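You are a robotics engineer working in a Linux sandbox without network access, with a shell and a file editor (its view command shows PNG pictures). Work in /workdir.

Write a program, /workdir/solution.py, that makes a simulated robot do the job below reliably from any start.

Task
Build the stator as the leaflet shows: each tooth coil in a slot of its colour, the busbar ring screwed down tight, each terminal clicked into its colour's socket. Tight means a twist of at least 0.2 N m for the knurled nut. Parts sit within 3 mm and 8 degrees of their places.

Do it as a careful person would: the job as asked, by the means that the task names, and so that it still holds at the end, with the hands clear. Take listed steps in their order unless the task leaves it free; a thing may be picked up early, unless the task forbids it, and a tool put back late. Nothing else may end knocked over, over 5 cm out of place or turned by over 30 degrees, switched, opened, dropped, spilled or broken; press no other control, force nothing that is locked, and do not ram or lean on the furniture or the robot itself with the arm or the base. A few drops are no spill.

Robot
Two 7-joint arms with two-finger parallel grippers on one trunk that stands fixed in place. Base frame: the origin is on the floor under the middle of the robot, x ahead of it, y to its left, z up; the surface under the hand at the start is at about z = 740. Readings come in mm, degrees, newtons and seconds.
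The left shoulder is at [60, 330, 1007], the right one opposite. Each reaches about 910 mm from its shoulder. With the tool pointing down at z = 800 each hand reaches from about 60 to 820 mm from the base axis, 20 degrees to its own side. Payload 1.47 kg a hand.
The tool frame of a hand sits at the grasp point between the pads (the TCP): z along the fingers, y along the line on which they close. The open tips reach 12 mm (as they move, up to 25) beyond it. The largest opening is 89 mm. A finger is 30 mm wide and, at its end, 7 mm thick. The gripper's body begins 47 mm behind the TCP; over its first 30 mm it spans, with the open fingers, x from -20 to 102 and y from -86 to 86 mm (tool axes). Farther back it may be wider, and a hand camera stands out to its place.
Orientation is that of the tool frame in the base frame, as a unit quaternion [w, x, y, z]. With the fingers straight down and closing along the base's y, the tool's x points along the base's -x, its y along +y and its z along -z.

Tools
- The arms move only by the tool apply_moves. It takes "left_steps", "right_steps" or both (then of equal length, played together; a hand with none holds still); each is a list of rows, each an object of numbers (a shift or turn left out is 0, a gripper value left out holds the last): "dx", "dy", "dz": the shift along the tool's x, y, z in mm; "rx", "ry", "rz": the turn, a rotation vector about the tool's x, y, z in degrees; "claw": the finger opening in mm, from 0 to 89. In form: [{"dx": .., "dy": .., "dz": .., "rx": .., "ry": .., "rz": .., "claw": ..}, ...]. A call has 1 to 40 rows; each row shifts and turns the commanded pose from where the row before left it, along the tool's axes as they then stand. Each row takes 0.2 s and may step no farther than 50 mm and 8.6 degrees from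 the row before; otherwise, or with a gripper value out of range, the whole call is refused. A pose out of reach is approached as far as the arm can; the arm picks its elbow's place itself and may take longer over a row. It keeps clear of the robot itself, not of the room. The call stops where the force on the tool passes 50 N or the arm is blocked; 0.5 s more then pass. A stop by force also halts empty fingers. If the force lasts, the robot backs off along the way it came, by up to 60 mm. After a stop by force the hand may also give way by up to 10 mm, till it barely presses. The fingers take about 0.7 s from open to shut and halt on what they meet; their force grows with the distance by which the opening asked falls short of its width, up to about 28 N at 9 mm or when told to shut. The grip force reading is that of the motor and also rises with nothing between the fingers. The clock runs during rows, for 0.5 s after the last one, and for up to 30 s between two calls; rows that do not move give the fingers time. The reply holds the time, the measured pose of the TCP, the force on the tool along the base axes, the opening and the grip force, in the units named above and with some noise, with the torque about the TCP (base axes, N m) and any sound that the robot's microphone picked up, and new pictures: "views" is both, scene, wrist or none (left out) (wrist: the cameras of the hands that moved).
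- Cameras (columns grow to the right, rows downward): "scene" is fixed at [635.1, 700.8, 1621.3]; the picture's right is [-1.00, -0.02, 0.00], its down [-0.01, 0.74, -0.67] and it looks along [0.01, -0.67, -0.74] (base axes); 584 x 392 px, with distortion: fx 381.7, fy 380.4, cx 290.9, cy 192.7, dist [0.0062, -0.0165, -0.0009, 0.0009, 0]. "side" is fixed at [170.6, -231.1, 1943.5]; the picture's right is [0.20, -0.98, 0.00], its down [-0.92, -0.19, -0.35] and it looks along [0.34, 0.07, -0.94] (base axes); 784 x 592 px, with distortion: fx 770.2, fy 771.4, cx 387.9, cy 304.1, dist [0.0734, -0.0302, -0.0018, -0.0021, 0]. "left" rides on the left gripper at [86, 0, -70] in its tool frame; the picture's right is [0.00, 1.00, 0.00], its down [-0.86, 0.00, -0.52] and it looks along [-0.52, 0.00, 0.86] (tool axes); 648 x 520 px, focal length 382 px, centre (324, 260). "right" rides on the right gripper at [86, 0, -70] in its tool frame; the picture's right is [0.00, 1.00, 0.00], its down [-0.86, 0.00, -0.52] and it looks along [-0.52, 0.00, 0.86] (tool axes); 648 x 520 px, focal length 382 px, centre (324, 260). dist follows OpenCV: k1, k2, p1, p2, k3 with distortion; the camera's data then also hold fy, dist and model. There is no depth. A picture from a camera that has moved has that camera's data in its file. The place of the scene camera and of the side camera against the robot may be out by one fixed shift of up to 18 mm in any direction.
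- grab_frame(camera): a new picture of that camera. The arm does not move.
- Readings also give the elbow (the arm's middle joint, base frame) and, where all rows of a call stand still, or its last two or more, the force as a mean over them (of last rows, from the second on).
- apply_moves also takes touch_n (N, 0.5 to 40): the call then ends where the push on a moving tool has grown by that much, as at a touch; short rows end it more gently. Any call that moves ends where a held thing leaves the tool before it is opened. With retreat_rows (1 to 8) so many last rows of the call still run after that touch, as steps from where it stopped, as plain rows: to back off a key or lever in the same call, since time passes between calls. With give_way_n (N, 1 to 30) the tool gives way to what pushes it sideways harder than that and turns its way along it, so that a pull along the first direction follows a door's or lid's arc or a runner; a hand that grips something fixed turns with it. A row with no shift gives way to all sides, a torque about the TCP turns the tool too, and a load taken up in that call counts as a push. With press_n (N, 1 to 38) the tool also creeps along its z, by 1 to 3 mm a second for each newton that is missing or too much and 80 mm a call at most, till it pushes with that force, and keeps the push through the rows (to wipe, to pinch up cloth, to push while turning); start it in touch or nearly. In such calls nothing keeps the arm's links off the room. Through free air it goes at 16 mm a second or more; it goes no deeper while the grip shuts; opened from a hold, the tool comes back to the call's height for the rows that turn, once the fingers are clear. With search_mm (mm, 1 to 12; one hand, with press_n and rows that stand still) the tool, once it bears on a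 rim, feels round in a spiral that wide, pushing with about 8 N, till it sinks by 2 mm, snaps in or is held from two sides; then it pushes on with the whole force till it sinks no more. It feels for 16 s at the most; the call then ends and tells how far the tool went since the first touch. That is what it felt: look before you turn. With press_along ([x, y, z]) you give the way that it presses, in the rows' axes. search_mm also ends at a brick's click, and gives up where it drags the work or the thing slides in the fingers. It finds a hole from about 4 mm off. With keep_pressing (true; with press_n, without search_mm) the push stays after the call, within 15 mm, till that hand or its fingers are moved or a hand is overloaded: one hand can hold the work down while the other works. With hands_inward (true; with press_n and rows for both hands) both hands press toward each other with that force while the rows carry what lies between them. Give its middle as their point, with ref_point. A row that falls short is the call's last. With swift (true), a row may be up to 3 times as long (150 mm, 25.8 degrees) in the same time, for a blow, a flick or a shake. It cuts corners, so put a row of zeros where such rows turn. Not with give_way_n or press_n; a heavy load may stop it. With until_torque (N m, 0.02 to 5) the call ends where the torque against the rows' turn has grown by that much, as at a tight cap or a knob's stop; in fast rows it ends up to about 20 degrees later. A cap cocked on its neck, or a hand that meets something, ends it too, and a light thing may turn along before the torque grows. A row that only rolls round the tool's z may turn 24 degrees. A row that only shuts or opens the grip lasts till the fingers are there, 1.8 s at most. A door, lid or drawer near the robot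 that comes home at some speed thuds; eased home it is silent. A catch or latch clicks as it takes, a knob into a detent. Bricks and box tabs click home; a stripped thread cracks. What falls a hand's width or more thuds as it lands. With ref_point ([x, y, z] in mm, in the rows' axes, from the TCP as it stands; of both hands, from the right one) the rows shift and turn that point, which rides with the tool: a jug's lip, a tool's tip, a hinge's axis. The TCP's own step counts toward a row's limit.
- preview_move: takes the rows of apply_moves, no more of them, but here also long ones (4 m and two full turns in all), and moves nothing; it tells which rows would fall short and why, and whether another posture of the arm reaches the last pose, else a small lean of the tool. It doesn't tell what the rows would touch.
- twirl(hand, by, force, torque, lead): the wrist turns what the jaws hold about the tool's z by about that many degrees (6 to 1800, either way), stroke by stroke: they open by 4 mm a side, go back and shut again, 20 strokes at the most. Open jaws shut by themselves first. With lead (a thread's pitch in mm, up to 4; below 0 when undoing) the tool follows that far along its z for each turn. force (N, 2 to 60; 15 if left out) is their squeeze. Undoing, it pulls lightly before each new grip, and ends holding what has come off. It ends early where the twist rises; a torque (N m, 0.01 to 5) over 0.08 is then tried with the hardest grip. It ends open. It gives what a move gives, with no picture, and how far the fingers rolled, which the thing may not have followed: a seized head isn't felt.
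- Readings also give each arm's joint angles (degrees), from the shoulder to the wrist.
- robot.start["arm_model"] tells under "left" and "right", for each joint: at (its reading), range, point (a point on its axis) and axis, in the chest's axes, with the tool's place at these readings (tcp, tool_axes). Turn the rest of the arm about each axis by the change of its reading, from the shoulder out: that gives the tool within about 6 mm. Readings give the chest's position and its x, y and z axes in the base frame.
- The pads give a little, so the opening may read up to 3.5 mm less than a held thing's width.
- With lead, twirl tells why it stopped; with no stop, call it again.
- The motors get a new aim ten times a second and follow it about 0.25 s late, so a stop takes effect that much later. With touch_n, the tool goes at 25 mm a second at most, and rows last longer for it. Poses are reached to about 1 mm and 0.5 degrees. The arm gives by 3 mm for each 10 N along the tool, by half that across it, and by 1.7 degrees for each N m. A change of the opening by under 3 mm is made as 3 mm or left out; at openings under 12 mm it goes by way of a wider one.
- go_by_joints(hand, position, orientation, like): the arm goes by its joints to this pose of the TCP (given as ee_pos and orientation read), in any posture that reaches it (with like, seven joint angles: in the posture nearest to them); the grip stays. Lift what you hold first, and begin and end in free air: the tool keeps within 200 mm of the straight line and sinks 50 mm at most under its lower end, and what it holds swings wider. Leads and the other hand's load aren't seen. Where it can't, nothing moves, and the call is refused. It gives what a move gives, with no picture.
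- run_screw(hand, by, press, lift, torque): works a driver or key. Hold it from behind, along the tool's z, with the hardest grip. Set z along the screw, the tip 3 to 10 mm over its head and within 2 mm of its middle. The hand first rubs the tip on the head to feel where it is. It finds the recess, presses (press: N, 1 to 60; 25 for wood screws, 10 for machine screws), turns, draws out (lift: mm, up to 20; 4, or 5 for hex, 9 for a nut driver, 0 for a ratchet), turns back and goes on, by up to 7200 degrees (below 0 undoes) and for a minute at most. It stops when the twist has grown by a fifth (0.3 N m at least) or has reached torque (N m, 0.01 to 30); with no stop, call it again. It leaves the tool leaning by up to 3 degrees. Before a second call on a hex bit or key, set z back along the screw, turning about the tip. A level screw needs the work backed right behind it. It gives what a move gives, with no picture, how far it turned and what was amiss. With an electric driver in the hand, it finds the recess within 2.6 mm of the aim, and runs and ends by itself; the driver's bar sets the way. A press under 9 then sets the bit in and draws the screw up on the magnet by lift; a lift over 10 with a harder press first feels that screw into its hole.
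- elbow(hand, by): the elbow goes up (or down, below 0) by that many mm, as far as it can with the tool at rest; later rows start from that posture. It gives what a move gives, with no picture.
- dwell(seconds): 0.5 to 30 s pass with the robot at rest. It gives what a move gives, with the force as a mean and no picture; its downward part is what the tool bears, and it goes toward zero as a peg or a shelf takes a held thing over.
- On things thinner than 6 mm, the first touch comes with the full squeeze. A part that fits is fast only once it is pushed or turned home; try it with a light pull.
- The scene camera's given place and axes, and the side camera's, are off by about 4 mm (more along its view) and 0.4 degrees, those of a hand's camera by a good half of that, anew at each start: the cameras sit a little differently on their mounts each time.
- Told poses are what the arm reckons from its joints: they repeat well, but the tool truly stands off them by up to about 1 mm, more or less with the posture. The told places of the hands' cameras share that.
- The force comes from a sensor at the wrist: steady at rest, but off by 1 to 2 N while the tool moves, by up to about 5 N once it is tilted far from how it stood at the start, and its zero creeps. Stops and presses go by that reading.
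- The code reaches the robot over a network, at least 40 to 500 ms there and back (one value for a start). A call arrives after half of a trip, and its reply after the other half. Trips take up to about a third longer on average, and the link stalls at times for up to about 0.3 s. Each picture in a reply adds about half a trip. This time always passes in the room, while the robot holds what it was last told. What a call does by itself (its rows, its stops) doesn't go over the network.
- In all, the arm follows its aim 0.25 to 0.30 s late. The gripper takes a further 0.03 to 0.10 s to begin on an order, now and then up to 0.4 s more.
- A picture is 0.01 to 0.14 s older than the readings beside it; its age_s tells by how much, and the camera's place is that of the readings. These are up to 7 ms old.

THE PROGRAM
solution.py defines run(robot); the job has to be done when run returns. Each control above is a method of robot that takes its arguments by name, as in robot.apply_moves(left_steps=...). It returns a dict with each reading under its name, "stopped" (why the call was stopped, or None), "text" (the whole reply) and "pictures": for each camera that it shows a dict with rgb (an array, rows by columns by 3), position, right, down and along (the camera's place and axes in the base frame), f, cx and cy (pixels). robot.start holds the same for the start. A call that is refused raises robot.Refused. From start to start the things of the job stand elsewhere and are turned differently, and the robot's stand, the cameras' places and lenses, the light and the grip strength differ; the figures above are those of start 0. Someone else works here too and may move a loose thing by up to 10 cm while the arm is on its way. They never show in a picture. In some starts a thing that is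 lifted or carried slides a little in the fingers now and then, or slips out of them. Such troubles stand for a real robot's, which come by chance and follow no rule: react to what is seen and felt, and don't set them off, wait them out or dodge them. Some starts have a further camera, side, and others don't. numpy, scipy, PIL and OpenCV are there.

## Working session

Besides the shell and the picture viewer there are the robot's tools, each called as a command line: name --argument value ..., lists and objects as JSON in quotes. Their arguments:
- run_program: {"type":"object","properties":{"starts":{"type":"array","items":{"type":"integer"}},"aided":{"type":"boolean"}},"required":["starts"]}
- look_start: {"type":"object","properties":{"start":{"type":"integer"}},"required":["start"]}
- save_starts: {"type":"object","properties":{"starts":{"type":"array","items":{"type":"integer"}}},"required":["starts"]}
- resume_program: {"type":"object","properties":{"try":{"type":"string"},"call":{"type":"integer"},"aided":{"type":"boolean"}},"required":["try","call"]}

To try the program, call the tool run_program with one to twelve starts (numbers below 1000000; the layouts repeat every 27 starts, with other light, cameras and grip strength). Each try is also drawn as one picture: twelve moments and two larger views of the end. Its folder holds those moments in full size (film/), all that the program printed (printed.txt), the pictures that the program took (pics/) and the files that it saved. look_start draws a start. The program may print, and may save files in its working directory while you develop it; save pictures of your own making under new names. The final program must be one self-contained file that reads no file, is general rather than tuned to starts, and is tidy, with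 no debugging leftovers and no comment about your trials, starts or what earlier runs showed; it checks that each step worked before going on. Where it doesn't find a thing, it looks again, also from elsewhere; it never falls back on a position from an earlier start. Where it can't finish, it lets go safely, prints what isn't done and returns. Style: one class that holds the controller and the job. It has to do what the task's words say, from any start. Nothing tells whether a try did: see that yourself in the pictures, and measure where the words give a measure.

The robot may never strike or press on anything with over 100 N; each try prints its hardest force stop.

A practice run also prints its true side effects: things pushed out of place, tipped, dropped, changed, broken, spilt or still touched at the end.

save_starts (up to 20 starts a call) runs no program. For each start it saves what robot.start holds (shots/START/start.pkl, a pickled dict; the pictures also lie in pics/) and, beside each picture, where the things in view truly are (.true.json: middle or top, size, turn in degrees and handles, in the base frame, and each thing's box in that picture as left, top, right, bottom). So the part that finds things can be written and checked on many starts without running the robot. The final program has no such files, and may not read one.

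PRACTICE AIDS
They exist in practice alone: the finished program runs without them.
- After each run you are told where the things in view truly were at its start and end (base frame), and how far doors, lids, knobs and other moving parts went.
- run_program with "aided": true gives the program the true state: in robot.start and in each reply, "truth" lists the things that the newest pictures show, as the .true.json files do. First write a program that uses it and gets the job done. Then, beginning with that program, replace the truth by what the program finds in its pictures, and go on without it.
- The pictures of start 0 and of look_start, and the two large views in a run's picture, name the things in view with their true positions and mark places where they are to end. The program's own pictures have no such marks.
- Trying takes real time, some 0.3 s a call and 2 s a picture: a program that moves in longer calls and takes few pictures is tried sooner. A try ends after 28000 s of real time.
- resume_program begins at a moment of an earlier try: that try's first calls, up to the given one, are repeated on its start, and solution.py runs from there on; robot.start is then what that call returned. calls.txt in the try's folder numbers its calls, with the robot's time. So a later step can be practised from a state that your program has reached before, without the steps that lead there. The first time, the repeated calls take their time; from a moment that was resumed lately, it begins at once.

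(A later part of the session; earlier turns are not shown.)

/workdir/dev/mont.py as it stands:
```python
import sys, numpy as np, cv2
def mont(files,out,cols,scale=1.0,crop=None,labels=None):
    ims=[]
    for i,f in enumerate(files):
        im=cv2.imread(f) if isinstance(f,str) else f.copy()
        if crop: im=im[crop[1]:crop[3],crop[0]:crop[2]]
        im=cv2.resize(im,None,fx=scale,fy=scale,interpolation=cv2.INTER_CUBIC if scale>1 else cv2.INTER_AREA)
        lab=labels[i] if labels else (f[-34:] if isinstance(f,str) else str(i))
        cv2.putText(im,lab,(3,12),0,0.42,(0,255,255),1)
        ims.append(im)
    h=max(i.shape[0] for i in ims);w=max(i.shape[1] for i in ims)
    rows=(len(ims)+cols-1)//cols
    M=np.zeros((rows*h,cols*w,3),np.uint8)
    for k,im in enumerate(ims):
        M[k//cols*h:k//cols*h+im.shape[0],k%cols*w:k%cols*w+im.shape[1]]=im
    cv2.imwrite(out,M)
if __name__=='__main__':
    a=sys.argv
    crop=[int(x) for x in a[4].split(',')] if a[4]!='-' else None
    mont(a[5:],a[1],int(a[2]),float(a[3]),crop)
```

View /workdir/tmp/m.png

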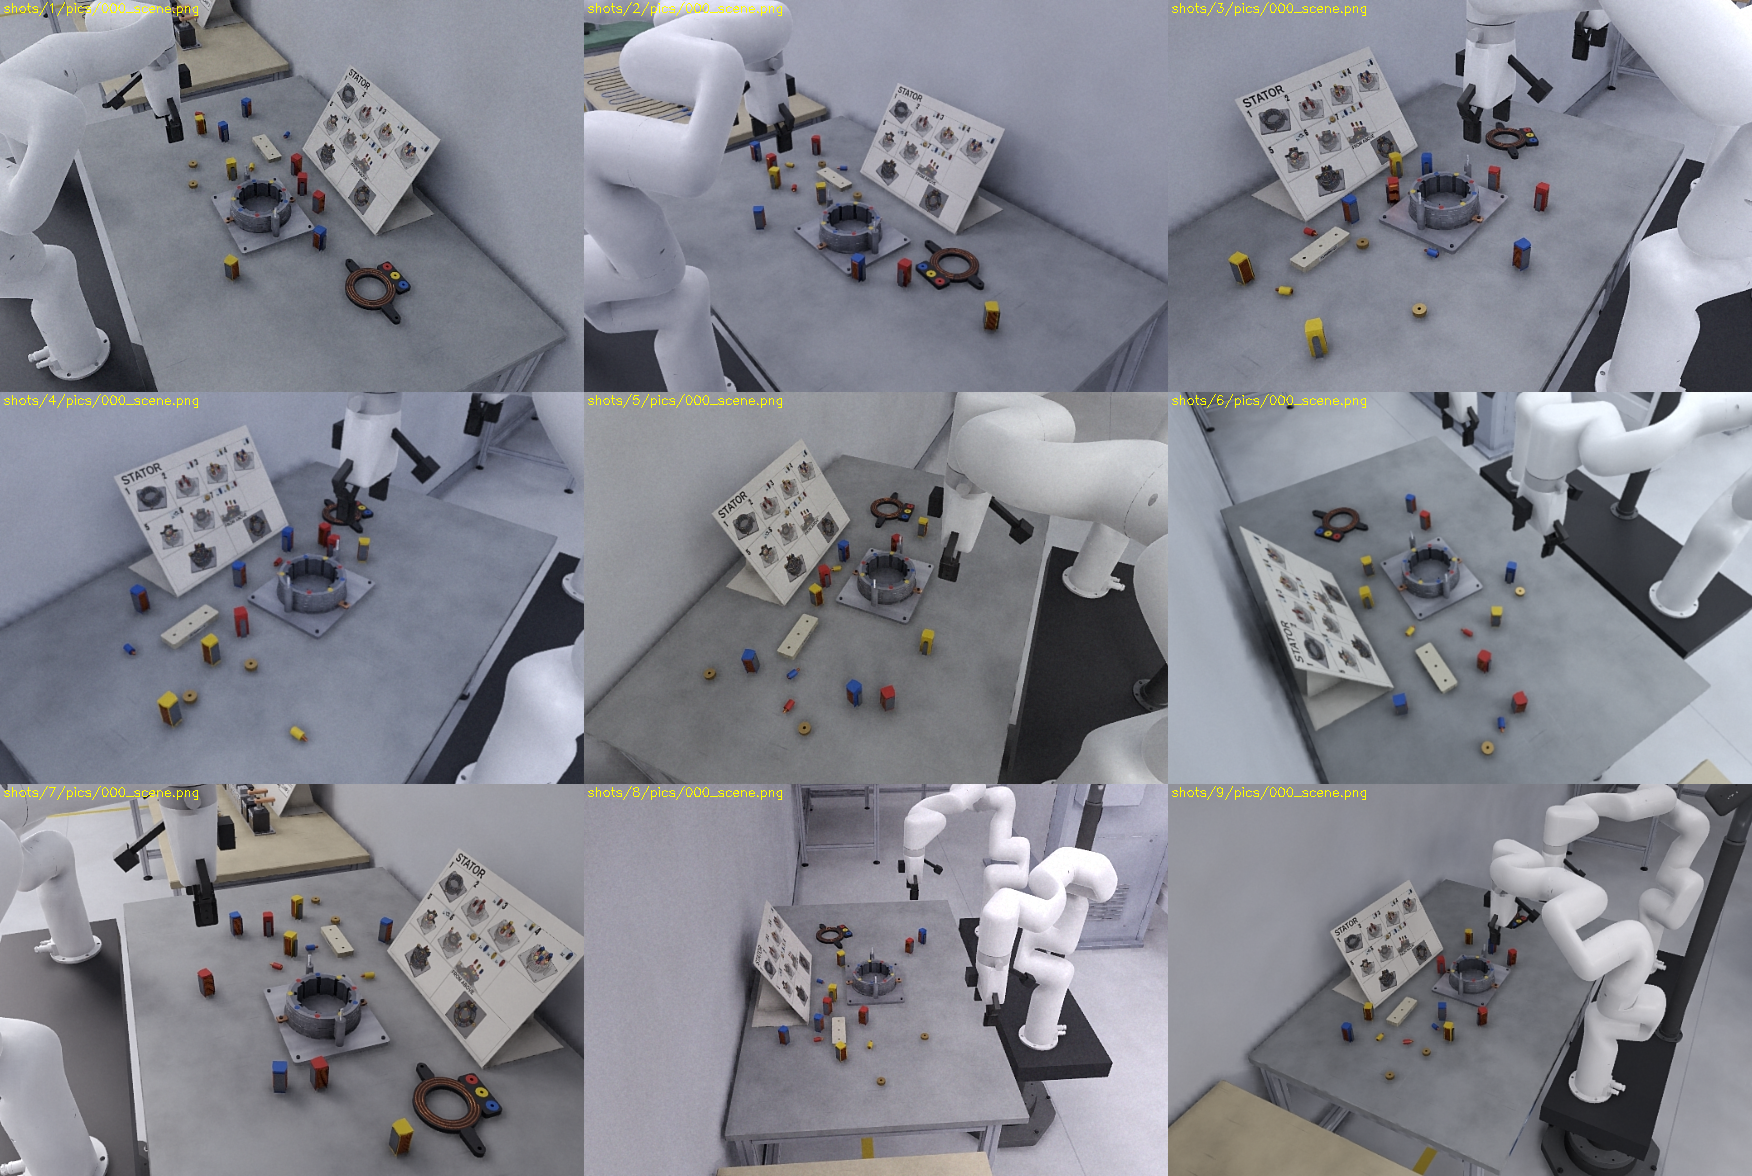

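```bash
cd /workdir; python3 dev/mont.py tmp/m.png 3 0.8 - shots/{1,2,3,4,5,6,7,8,9}/pics/000_side.png
python3 - <<'E'
import json,glob,pickle,numpy as np,cv2
M=np.full((7*300,4*480,3),255,np.uint8)
allp={}
for s in range(27):
    T={}
    for f in glob.glob(f'/workdir/shots/{s}/pics/*.true.json'):
        for t in json.load(open(f))['things']:
            T[(t['name'],tuple(t['centre']))]=t
    for k,t in T.items():
        allp.setdefault(k[0].split()[-1],[]).append(k[1][:2])
    P=np.array([k[1][:2] for k in T]); N=[k[0] for k in T]
    D=np.linalg.norm(P[:,None]-P[None],axis=2)+np.eye(len(P))*1e3
    i,j=np.unravel_index(D.argmin(),D.shape)
    print(s,round(D.min()),N[i],N[j])
for k,v in allp.items():
    v=np.array(v);print(k,v.min(0),v.max(0))
    print(' maxreach', np.max(np.minimum(np.hypot(v[:,0]-60,v[:,1]-330),np.hypot(v[:,0]-60,v[:,1]+330))))
M=np.full((800,1500,3),255,np.uint8)
col={'coil':(0,0,255),'ring':(0,0,0),'nut':(0,160,200),'terminal':(255,0,0),'holder':(0,200,0)}
for k,v in allp.items():
    for p in v: cv2.circle(M,(int(750-p[1]),int(1000-p[0])),5,col[k],-1)
for y in range(-700,701,100): cv2.line(M,(750-y,0),(750-y,800),(200,200,200)); cv2.putText(M,str(y),(750-y,790),0,.4,(0,0,0))
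for x in range(300,1001,100): cv2.line(M,(0,1000-x),(1500,1000-x),(200,200,200)); cv2.putText(M,str(x),(0,1000-x),0,.4,(0,0,0))
cv2.imwrite('/workdir/tmp/lay.png',M)
E
```

```text
0 67 knurled nut blue terminal
1 68 yellow tooth coil yellow terminal
2 59 red tooth coil yellow terminal
3 80 yellow tooth coil blue tooth coil
4 51 yellow tooth coil knurled nut
5 56 blue tooth coil yellow terminal
6 56 blue tooth coil knurled nut
7 58 yellow tooth coil blue terminal
8 56 blue tooth coil red terminal
9 56 blue tooth coil blue terminal
10 59 knurled nut blue terminal
11 62 blue tooth coil knurled nut
12 57 yellow tooth coil blue tooth coil
13 65 blue tooth coil knurled nut
14 66 yellow tooth coil blue tooth coil
15 81 yellow tooth coil knurled nut
16 72 blue tooth coil knurled nut
17 52 red tooth coil blue terminal
18 69 blue tooth coil knurled nut
19 60 blue tooth coil blue terminal
20 56 red tooth coil red tooth coil
21 59 yellow tooth coil red terminal
22 52 red tooth coil yellow tooth coil
23 57 blue tooth coil knurled nut
24 40 yellow terminal blue terminal
25 60 blue tooth coil blue terminal
26 60 red tooth coil red terminal
coil [ 345. -543.] [893. 646.]
 maxreach 833.8662962369926
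ring [ 608. -544.] [ 866. -127.]
 maxreach 808.9480823884807
nut [377.  22.] [854. 582.]
 maxreach 807.458358059411
terminal [ 366. -270.] [876. 585.]
 maxreach 816.1770641227307
holder [715. 160.] [715. 360.]
 maxreach 676.7015590347047
```

View /workdir/tmp/m.png

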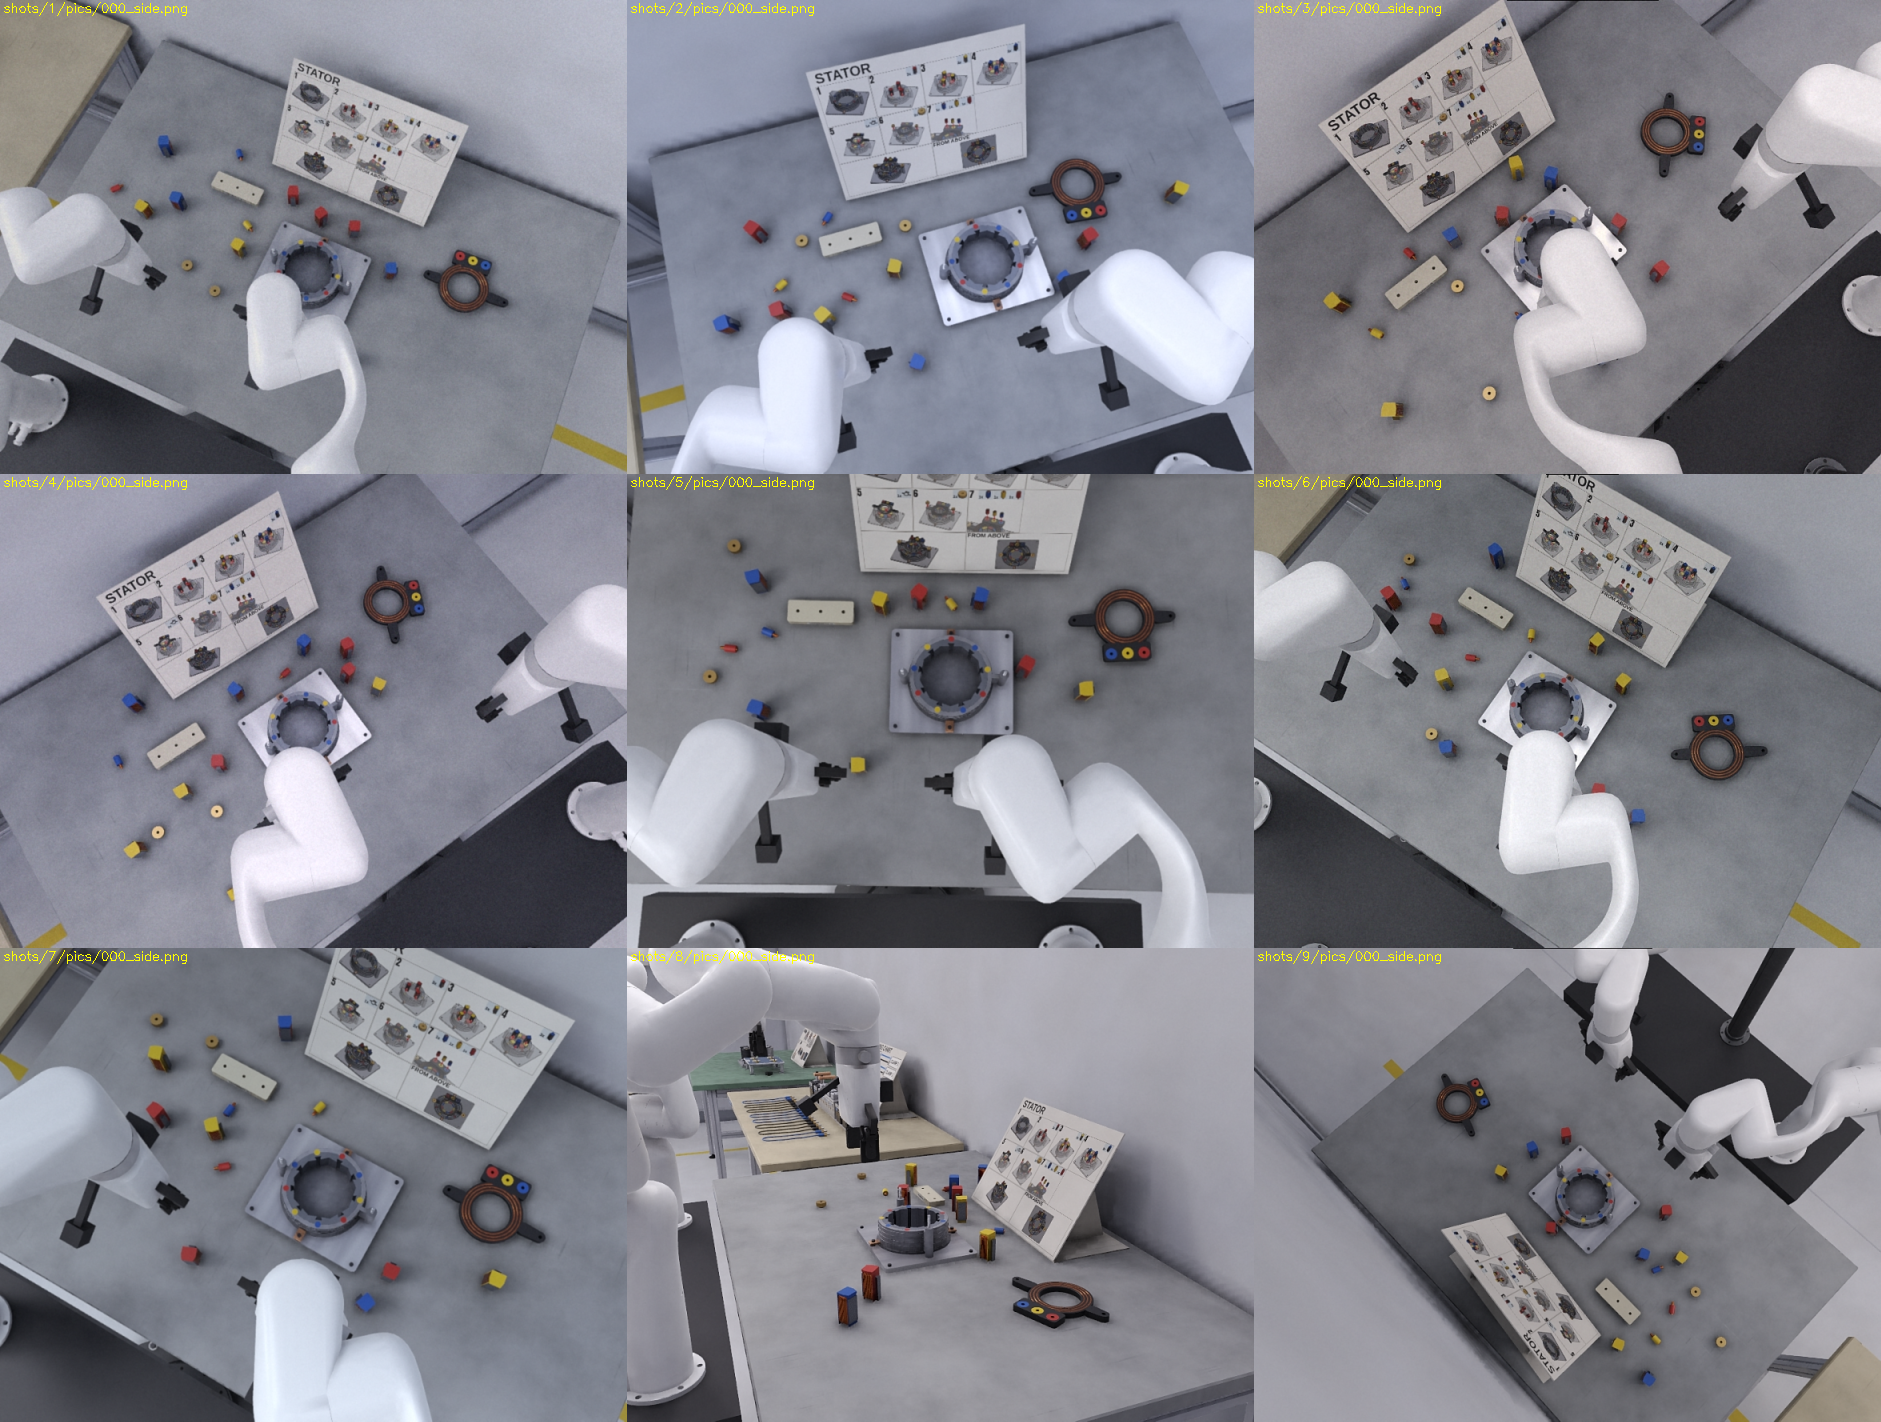

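View /workdir/tmp/lay.png

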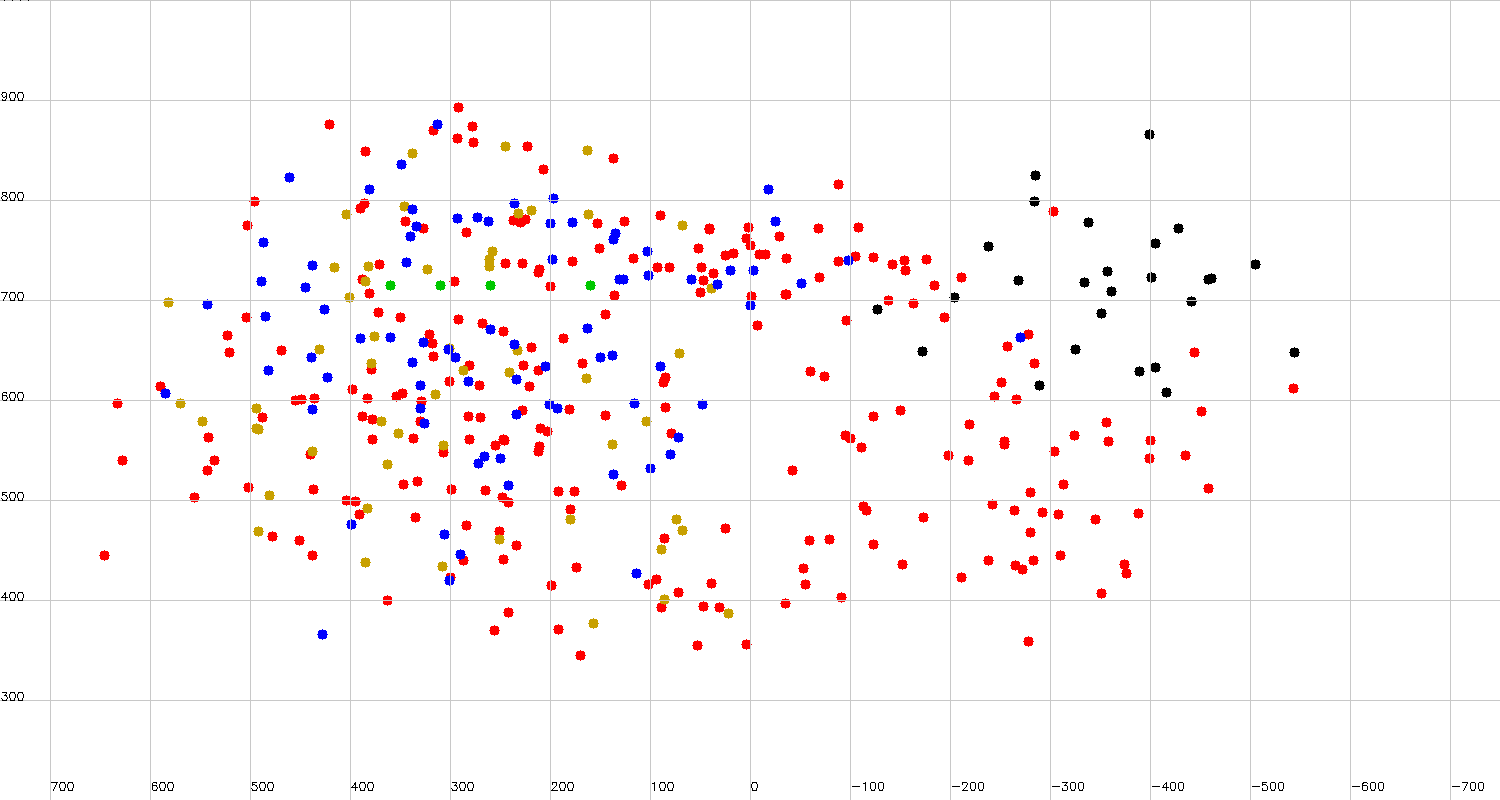

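```bash
cd /workdir; cat > dev/lib.py <<'E'
import numpy as np, cv2, pickle, time
from scipy.spatial.transform import Rotation as Rot
def quatR(q): return Rot.from_quat([q[1],q[2],q[3],q[0]]).as_matrix()
def Rq(R):
    q=Rot.from_matrix(R).as_quat(); return [float(q[3]),float(q[0]),float(q[1]),float(q[2])]
DOWN=np.diag([-1.,1.,-1.])
def rz(a): return Rot.from_euler('z',a,degrees=True).as_matrix()
def ry(a): return Rot.from_euler('y',a,degrees=True).as_matrix()
def rx(a): return Rot.from_euler('x',a,degrees=True).as_matrix()
CAMP=np.array([86.,0,-70]); CAMA=np.array([-0.518,0,0.8554])
class B:
    def __init__(s,robot):
        s.r=robot; s.last=robot.start; s.n=0; s.shots=[]
    def pose(s,h): return np.array(s.last[h+'_ee_pos']),quatR(s.last[h+'_orientation'])
    def rows(s,p0,R0,p,R,claw=None,step=45,ang=8):
        rv=Rot.from_matrix(R0.T@R).as_rotvec(degrees=True)
        n=int(max(1,np.ceil(np.linalg.norm(p-p0)/step),np.ceil(np.linalg.norm(rv)/ang)))
        rows=[];Rc=R0
        for i in range(n):
            d=Rc.T@(p-p0)/n
            row=dict(dx=d[0],dy=d[1],dz=d[2],rx=rv[0]/n,ry=rv[1]/n,rz=rv[2]/n)
            row={k:float(v) for k,v in row.items()}
            if claw is not None: row['claw']=claw
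            rows.append(row); Rc=Rc@Rot.from_rotvec(rv/n,degrees=True).as_matrix()
        return rows
    def go(s,h,p,R=None,claw=None,step=45,ang=8,**kw):
        p0,R0=s.pose(h)
        if R is None: R=R0
        p=np.array(p,float)
        rows=s.rows(p0,R0,p,R,claw,step,ang)
        for i in range(0,len(rows),40):
            s.last=s.r.apply_moves(**{h+'_steps':rows[i:i+40]},**kw)
        p1,R1=s.pose(h)
        print('go',h,np.round(p,1),'err',np.round(p1-p,1),np.round(Rot.from_matrix(R.T@R1).as_rotvec(degrees=True),2),'stop',s.last['stopped'],'q',s.last[h+'_joint angles'],'F',s.last[h+'_force'],'w',s.last[h+'_grip_width'],'t',s.last['time'])
        return s.last
    def shot(s,h,name):
        r=s.r.grab_frame(camera=h)
        pic=r['pictures'][h]
        cv2.imwrite(name+'.png',pic['rgb'][...,::-1])
        d=dict(pic); d['reply']={k:v for k,v in r.items() if k!='pictures'}
        pickle.dump(d,open(name+'.pkl','wb'))
        return pic
    def lookat(s,h,target,R,dist,name):
        p=np.array(target,float)-R@(CAMP+CAMA*dist)
        s.go(h,p,R); s.shot(h,name)
E
cat > solution.py <<'E'
import sys,os
sys.path.insert(0,'/workdir/dev')
print(os.getcwd(), os.listdir('/workdir') if os.path.exists('/workdir') else None)
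E
cat dev/lib.py >> solution.py
cat >> solution.py <<'E'
def run(robot):
    b=B(robot)
    print([a for a in dir(robot) if not a.startswith('_')])
    print(robot.start.get('truth'))
    b.go('right',[383,-450,1091])
    print(b.last['text'])
    b.lookat('left',[900,30,860],ry(-30)@DOWN,330,'leaf0')
    b.lookat('left',[900,110,880],ry(-30)@DOWN,220,'leaf1')
    b.lookat('left',[900,-60,880],ry(-30)@DOWN,220,'leaf2')
    b.lookat('left',[860,-60,810],ry(-25)@DOWN,200,'leaf3')
    b.go('left',[600,0,950],DOWN)
    b.lookat('left',[590,-100,790],DOWN,230,'house0')
    b.lookat('left',[590,-100,790],ry(30)@DOWN,230,'house1')
    b.go('left',[550,150,950],DOWN)
    b.lookat('left',[520,200,780],DOWN,190,'coil0')
    b.lookat('left',[600,320,760],DOWN,200,'coil1')
    b.lookat('left',[715,160,760],DOWN,200,'holder')
    b.lookat('right',[736,-505,750],DOWN,230,'ring0')
E
```

```text
(no output)
```

run_program --starts '[0]' --aided true

```text
start 0: the program ran to its end; ended at 23 s after 23 calls; force stops 0; side effects: none; picture: runs/003_start0/film.png
truly, at the start (base frame, mm): red tooth coil middle [773.0, 2.0, 771.0], turned -135.0 degrees; yellow tooth coil middle [440.0, -283.0, 771.0], turned 118.0 degrees; blue tooth coil middle [519.0, 333.0, 771.0], turned 179.0 degrees; red tooth coil middle [456.0, -123.0, 771.0], turned 55.0 degrees; yellow tooth coil middle [509.0, 176.0, 771.0], turned 2.0 degrees; blue tooth coil middle [681.0, 292.0, 771.0], turned 106.0 degrees; red tooth coil middle [785.0, 90.0, 771.0], turned 74.0 degrees; yellow tooth coil middle [591.0, 181.0, 771.0], turned -169.0 degrees; blue tooth coil middle [481.0, -345.0, 771.0], turned -112.0 degrees; busbar ring middle [736.0, -505.0, 746.0], turned 120.0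 degrees; knurled nut middle [637.0, 379.0, 747.0], turned -25.0 degrees; knurled nut middle [628.0, 241.0, 747.0], turned 174.0 degrees; red terminal middle [563.0, 72.0, 747.0], turned 112.0 degrees; yellow terminal middle [542.0, 250.0, 747.0], turned 89.0 degrees; blue terminal middle [592.0, 330.0, 747.0], turned -77.0 degrees; terminal holder middle [715.0, 160.0, 747.0], turned -90.0 degrees
truly, at the end (base frame, mm): red tooth coil middle [773.0, 2.0, 771.0], turned -135.0 degrees; yellow tooth coil middle [440.0, -283.0, 771.0], turned 118.0 degrees; blue tooth coil middle [519.0, 333.0, 771.0], turned 179.0 degrees; red tooth coil middle [456.0, -123.0, 771.0], turned 55.0 degrees; yellow tooth coil middle [509.0, 176.0, 771.0], turned 2.0 degrees; blue tooth coil middle [681.0, 292.0, 771.0], turned 106.0 degrees; red tooth coil middle [785.0, 90.0, 771.0], turned 74.0 degrees; yellow tooth coil middle [591.0, 181.0, 771.0], turned -169.0 degrees; blue tooth coil middle [481.0, -345.0, 771.0], turned -112.0 degrees; busbar ring middle [736.0, -505.0, 746.0], turned 120.0 degrees; knurled nut middle [637.0, 379.0, 747.0], turned -25.0 degrees; knurled nut middle [628.0, 241.0, 747.0], turned 174.0 degrees; red terminal middle [563.0, 72.0, 747.0], turned 112.0 degrees; yellow terminal middle [542.0, 250.0, 747.0], turned 89.0 degrees; blue terminal middle [592.0, 330.0, 747.0], turned -77.0 degrees; terminal holder middle [715.0, 160.0, 747.0], turned -90.0 degrees
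ce: 0.2
left_joint angles: [25.6, -4.6, -0.6, 106.3, 0.0, 78.3, -154.9]
left_elbow: [85.9, 318.2, 1302.9]
right_ee_pos: [382.1, -450.7, 1090.4]
right_orientation: [0.001, -0.001, 1.0, 0.002]
right_force: [-0.3, 0.1, 0.2]
right_torque: [-0.02, -0.03, 0.0]
right_grip_width: 88.8
right_grip_force: 0.1
right_joint angles: [63.5, -56.2, -48.0, 117.8, -39.2, 103.3, -159.0]
right_elbow: [-5.1, -548.0, 1199.0]
right joints allow a turn about the tool's z of: [360.0, -50.0]
chest position: [-0.1, -0.1, 1007.2]
chest axes: [[1.0, 0.0, 0.0001], [0.0, 1.0, -0.0001], [-0.0001, 0.0001, 1.0]]
go left [ 720.3   30.  1001.4] err [ 0.3 -0.9  0.4] [-0.03  0.09 -0.11] stop None q [28.6, 31.9, -1.4, 77.8, -18.0, 44.8, -142.3] F [0.9, 0.4, -0.1] w 88.8 t 3.8
go left [816.7 110.  968.4] err [ 0.2 -0.1  0. ] [ 0.03 -0.02  0.11] stop None q [17.5, 48.0, 1.2, 57.4, -13.5, 46.6, -155.2] F [0.9, 0.0, 0.5] w 88.8 t 5.2
go left [816.7 -60.  968.4] err [-1.4 84.8 -0.9] [ 0.06 -0.13  0.22] stop None q [25.5, 67.8, -2.0, 22.1, -11.7, 63.0, -152.2] F [1.0, 0.6, 0.2] w 88.8 t 6.9
go left [801.3 -60.  894.2] err [10.9 79.3 67.7] [ 0.05 -4.66  0.22] stop None q [26.5, 66.9, -4.6, 24.5, -9.4, 61.9, -151.9] F [1.1, 0.6, 0.3] w 88.8 t 7.9
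go left [600.   0. 950.] err [-0.3 -0.1 -0.6] [ 0.34 -0.11  0.  ] stop None q [27.0, 33.6, 6.3, 73.5, -3.5, 72.7, -146.7] F [0.1, 0.3, 0.2] w 88.8 t 9.9
go left [ 556.9 -100.   916.7] err [ 1.3 -0.3  0.1] [-0.34  0.   -0.34] stop None q [37.3, 41.6, 5.9, 65.8, -4.3, 73.0, -136.7] F [0.1, 0.1, -0.2] w 88.8 t 11.2
go left [ 624.7 -100.   916.3] err [-46.5  -0.8  -0.2] [  0.25 -21.05  -0.05] stop None q [35.8, 63.6, 7.5, 26.4, -0.8, 97.1, -140.4] F [-0.5, 0.3, -0.3] w 88.8 t 12.4
go left [550. 150. 950.] err [-1.   0.9  0.8] [-0.23  0.23  0.23] stop None q [15.6, 10.6, 5.0, 106.5, -1.2, 63.1, -159.1] F [0.0, 0.1, -0.3] w 88.8 t 14.6
go left [507.6 200.  872.5] err [ 0.5 -0.6  1.1] [-0.11 -0.23  0.  ] stop None q [12.8, 6.3, 3.6, 125.9, -0.7, 47.6, -163.2] F [0.0, 0.1, 0.1] w 88.8 t 15.8
go left [582.4 320.  861.1] err [ 0.1 -1.7 -1. ] [ 0.23  0.   -0.23] stop None q [-10.5, 17.5, 12.5, 113.5, -4.6, 49.5, -175.4] F [0.2, 0.2, 0.2] w 88.8 t 18.2
go left [697.4 160.  861.1] err [-0.8 -0.7 -1.3] [-0.23  0.11 -0.11] stop None q [5.9, 44.6, 14.1, 71.2, -11.0, 65.6, -159.2] F [-0.1, 0.1, 0.1] w 88.8 t 20.1
go right [ 702.9 -505.   876.7] err [ 0.2 -0.6 -0.1] [-0.11  0.23  0.  ] stop None q [131.1, -65.8, -108.9, 62.9, -59.8, 85.7, -171.2] F [0.2, 0.1, 0.5] w 88.8 t 22.7
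```

```bash
cd /workdir; ls runs/003_start0 runs/003_start0/*/; head -c 2500 runs/003_start0/printed.txt; cat runs/003_start0/calls.txt | head -30
```

```text
runs/003_start0:
calls.txt
coil0.pkl
coil0.png
coil1.pkl
coil1.png
film
film.png
holder.pkl
holder.png
house0.pkl
house0.png
house1.pkl
house1.png
leaf0.pkl
leaf0.png
leaf1.pkl
leaf1.png
leaf2.pkl
leaf2.png
leaf3.pkl
leaf3.png
pics
printed.txt
ring0.pkl
ring0.png
solution.py

runs/003_start0/film/:
00_0s.png
01_0s.png
02_5s.png
03_5s.png
04_5s.png
05_11s.png
06_11s.png
07_18s.png
08_18s.png
09_18s.png
10_23s.png
11_23s.png

runs/003_start0/pics/:
000_left.json
000_left.png
000_right.json
000_right.png
000_scene.json
000_scene.png
000_side.json
000_side.png
003_left.json
003_left.png
006_left.json
006_left.png
008_left.json
008_left.png
010_left.json
010_left.png
014_left.json
014_left.png
016_left.json
016_left.png
019_left.json
019_left.png
022_left.json
022_left.png
024_left.json
024_left.png
026_right.json
026_right.png
/workdir/runs/003_start0 ['shots', 'solution.py', 'dev', 'tmp', 'pics', 'start0', 'runs']
['Refused', 'start']
[{'name': 'red tooth coil', 'centre': [773.0, 2.0, 771.0], 'size': [31.0, 27.0, 62.0], 'yaw': -135.0, 'tilt': 0, 'foot_top_z': [740.0, 802.0]}, {'name': 'yellow tooth coil', 'centre': [440.0, -283.0, 771.0], 'size': [31.0, 27.0, 62.0], 'yaw': 118.0, 'tilt': 0, 'foot_top_z': [740.0, 802.0]}, {'name': 'blue tooth coil', 'centre': [519.0, 333.0, 771.0], 'size': [31.0, 27.0, 62.0], 'yaw': 179.0, 'tilt': 0, 'foot_top_z': [740.0, 802.0]}, {'name': 'red tooth coil', 'centre': [456.0, -123.0, 771.0], 'size': [31.0, 27.0, 62.0], 'yaw': 55.0, 'tilt': 0, 'foot_top_z': [740.0, 802.0]}, {'name': 'yellow tooth coil', 'centre': [509.0, 176.0, 771.0], 'size': [31.0, 27.0, 62.0], 'yaw': 2.0, 'tilt': 0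, 'foot_top_z': [740.0, 802.0]}, {'name': 'blue tooth coil', 'centre': [681.0, 292.0, 771.0], 'size': [31.0, 27.0, 62.0], 'yaw': 106.0, 'tilt': 0, 'foot_top_z': [740.0, 802.0]}, {'name': 'red tooth coil', 'centre': [785.0, 90.0, 771.0], 'size': [31.0, 27.0, 62.0], 'yaw': 74.0, 'tilt': 0, 'foot_top_z': [740.0, 802.0]}, {'name': 'yellow tooth coil', 'centre': [591.0, 181.0, 771.0], 'size': [31.0, 27.0, 62.0], 'yaw': -169.0, 'tilt': 0, 'foot_top_z': [740.0, 802.0]}, {'name': 'blue tooth coil', 'centre': [481.0, -345.0, 771.0], 'size': [31.0, 27.0, 62.0], 'yaw': -112.0, 'tilt': 0, 'foot_top_z': [740.0, 802.0]}, {'name': 'busbar ring', 'centre': [736.0, -505.0, 746.0], 'size': [210.0, 146.0, 12.0], 'yaw': 120.0, 'tilt': 0, 'foot_top_z': [740.0, 752.0]}, {'name': 'knurled nut', 'centre': [637.0, 379.0, 747.0], 'size': [26.0, 26.0, 14.0], 'yaw': -25.0, 'tilt': 0, 'foot_top_z': [740.0, 754.0]}, {'name': 'knurled nut', 'centre': [628.0, 241.0, 747.0], 'size': [26.0, 26.0, 14.0], 'yaw': 174.0, 'tilt': 0, 'foot_top_z': [740.0, 754.0]}, {'name': 'red terminal', 'centre': [563.0, 72.0, 747.0], 'size': [15.0, 15.0, 34.0], 'yaw': 112.0, 'tilt': 90, 'foot_top_z': [740.0, 755.0]}, {'name': 'yellow terminal', 'centre': [542.0, 250.0, 747.0], 'size': [15.0, 15.0, 34.0], 'yaw': 89.0, 'tilt': 90, 'foot_top_z': [740.0, 755.0]}, {'name': 'blue terminal', 'centre': [592.0, 330.0, 747.0], 'size': [15.0, 15.0, 34.0], 'yaw': -77.0, 'tilt': 90, 'foot_top_z': [740.0, 755.0]}, {'name': 'terminal holder', 'centre': [715.0, 160.0, 747.0], 'size': [130.0, 44.0, 15.0], 'yaw': -90.0, 'tilt': 0, 'foot_top_z': [740.0, 755.0]}]
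go right [ 383. -450. 1091.] err [-0.9 -0.7 -0.6] [-0.23 -0.    0.  ] stop Non1 1.6 s apply_moves
2 3.8 s apply_moves
3 3.8 s grab_frame
4 5.2 s apply_moves
5 5.3 s grab_frame
6 6.9 s apply_moves
7 7.0 s grab_frame
8 7.9 s apply_moves
9 8.0 s grab_frame
10 9.9 s apply_moves
11 11.2 s apply_moves
12 11.3 s grab_frame
13 12.4 s apply_moves
14 12.5 s grab_frame
15 14.6 s apply_moves
16 15.8 s apply_moves
17 15.9 s grab_frame
18 18.2 s apply_moves
19 18.3 s grab_frame
20 20.1 s apply_moves
21 20.2 s grab_frame
22 22.7 s apply_moves
23 22.8 s grab_frame
```

```bash
cd /workdir; python3 - <<'E'
import cv2,sys
sys.path.insert(0,'dev')
from mont import mont
d='runs/003_start0/'
mont([cv2.rotate(cv2.imread(d+n+'.png'),cv2.ROTATE_180) for n in ['leaf0','leaf1','leaf2','leaf3']],'tmp/m.png',2,1.5)
mont([d+n+'.png' for n in ['house0','house1','coil0','coil1','holder','ring0']],'tmp/m2.png',3,1.0)
E
```

```text
(no output)
```

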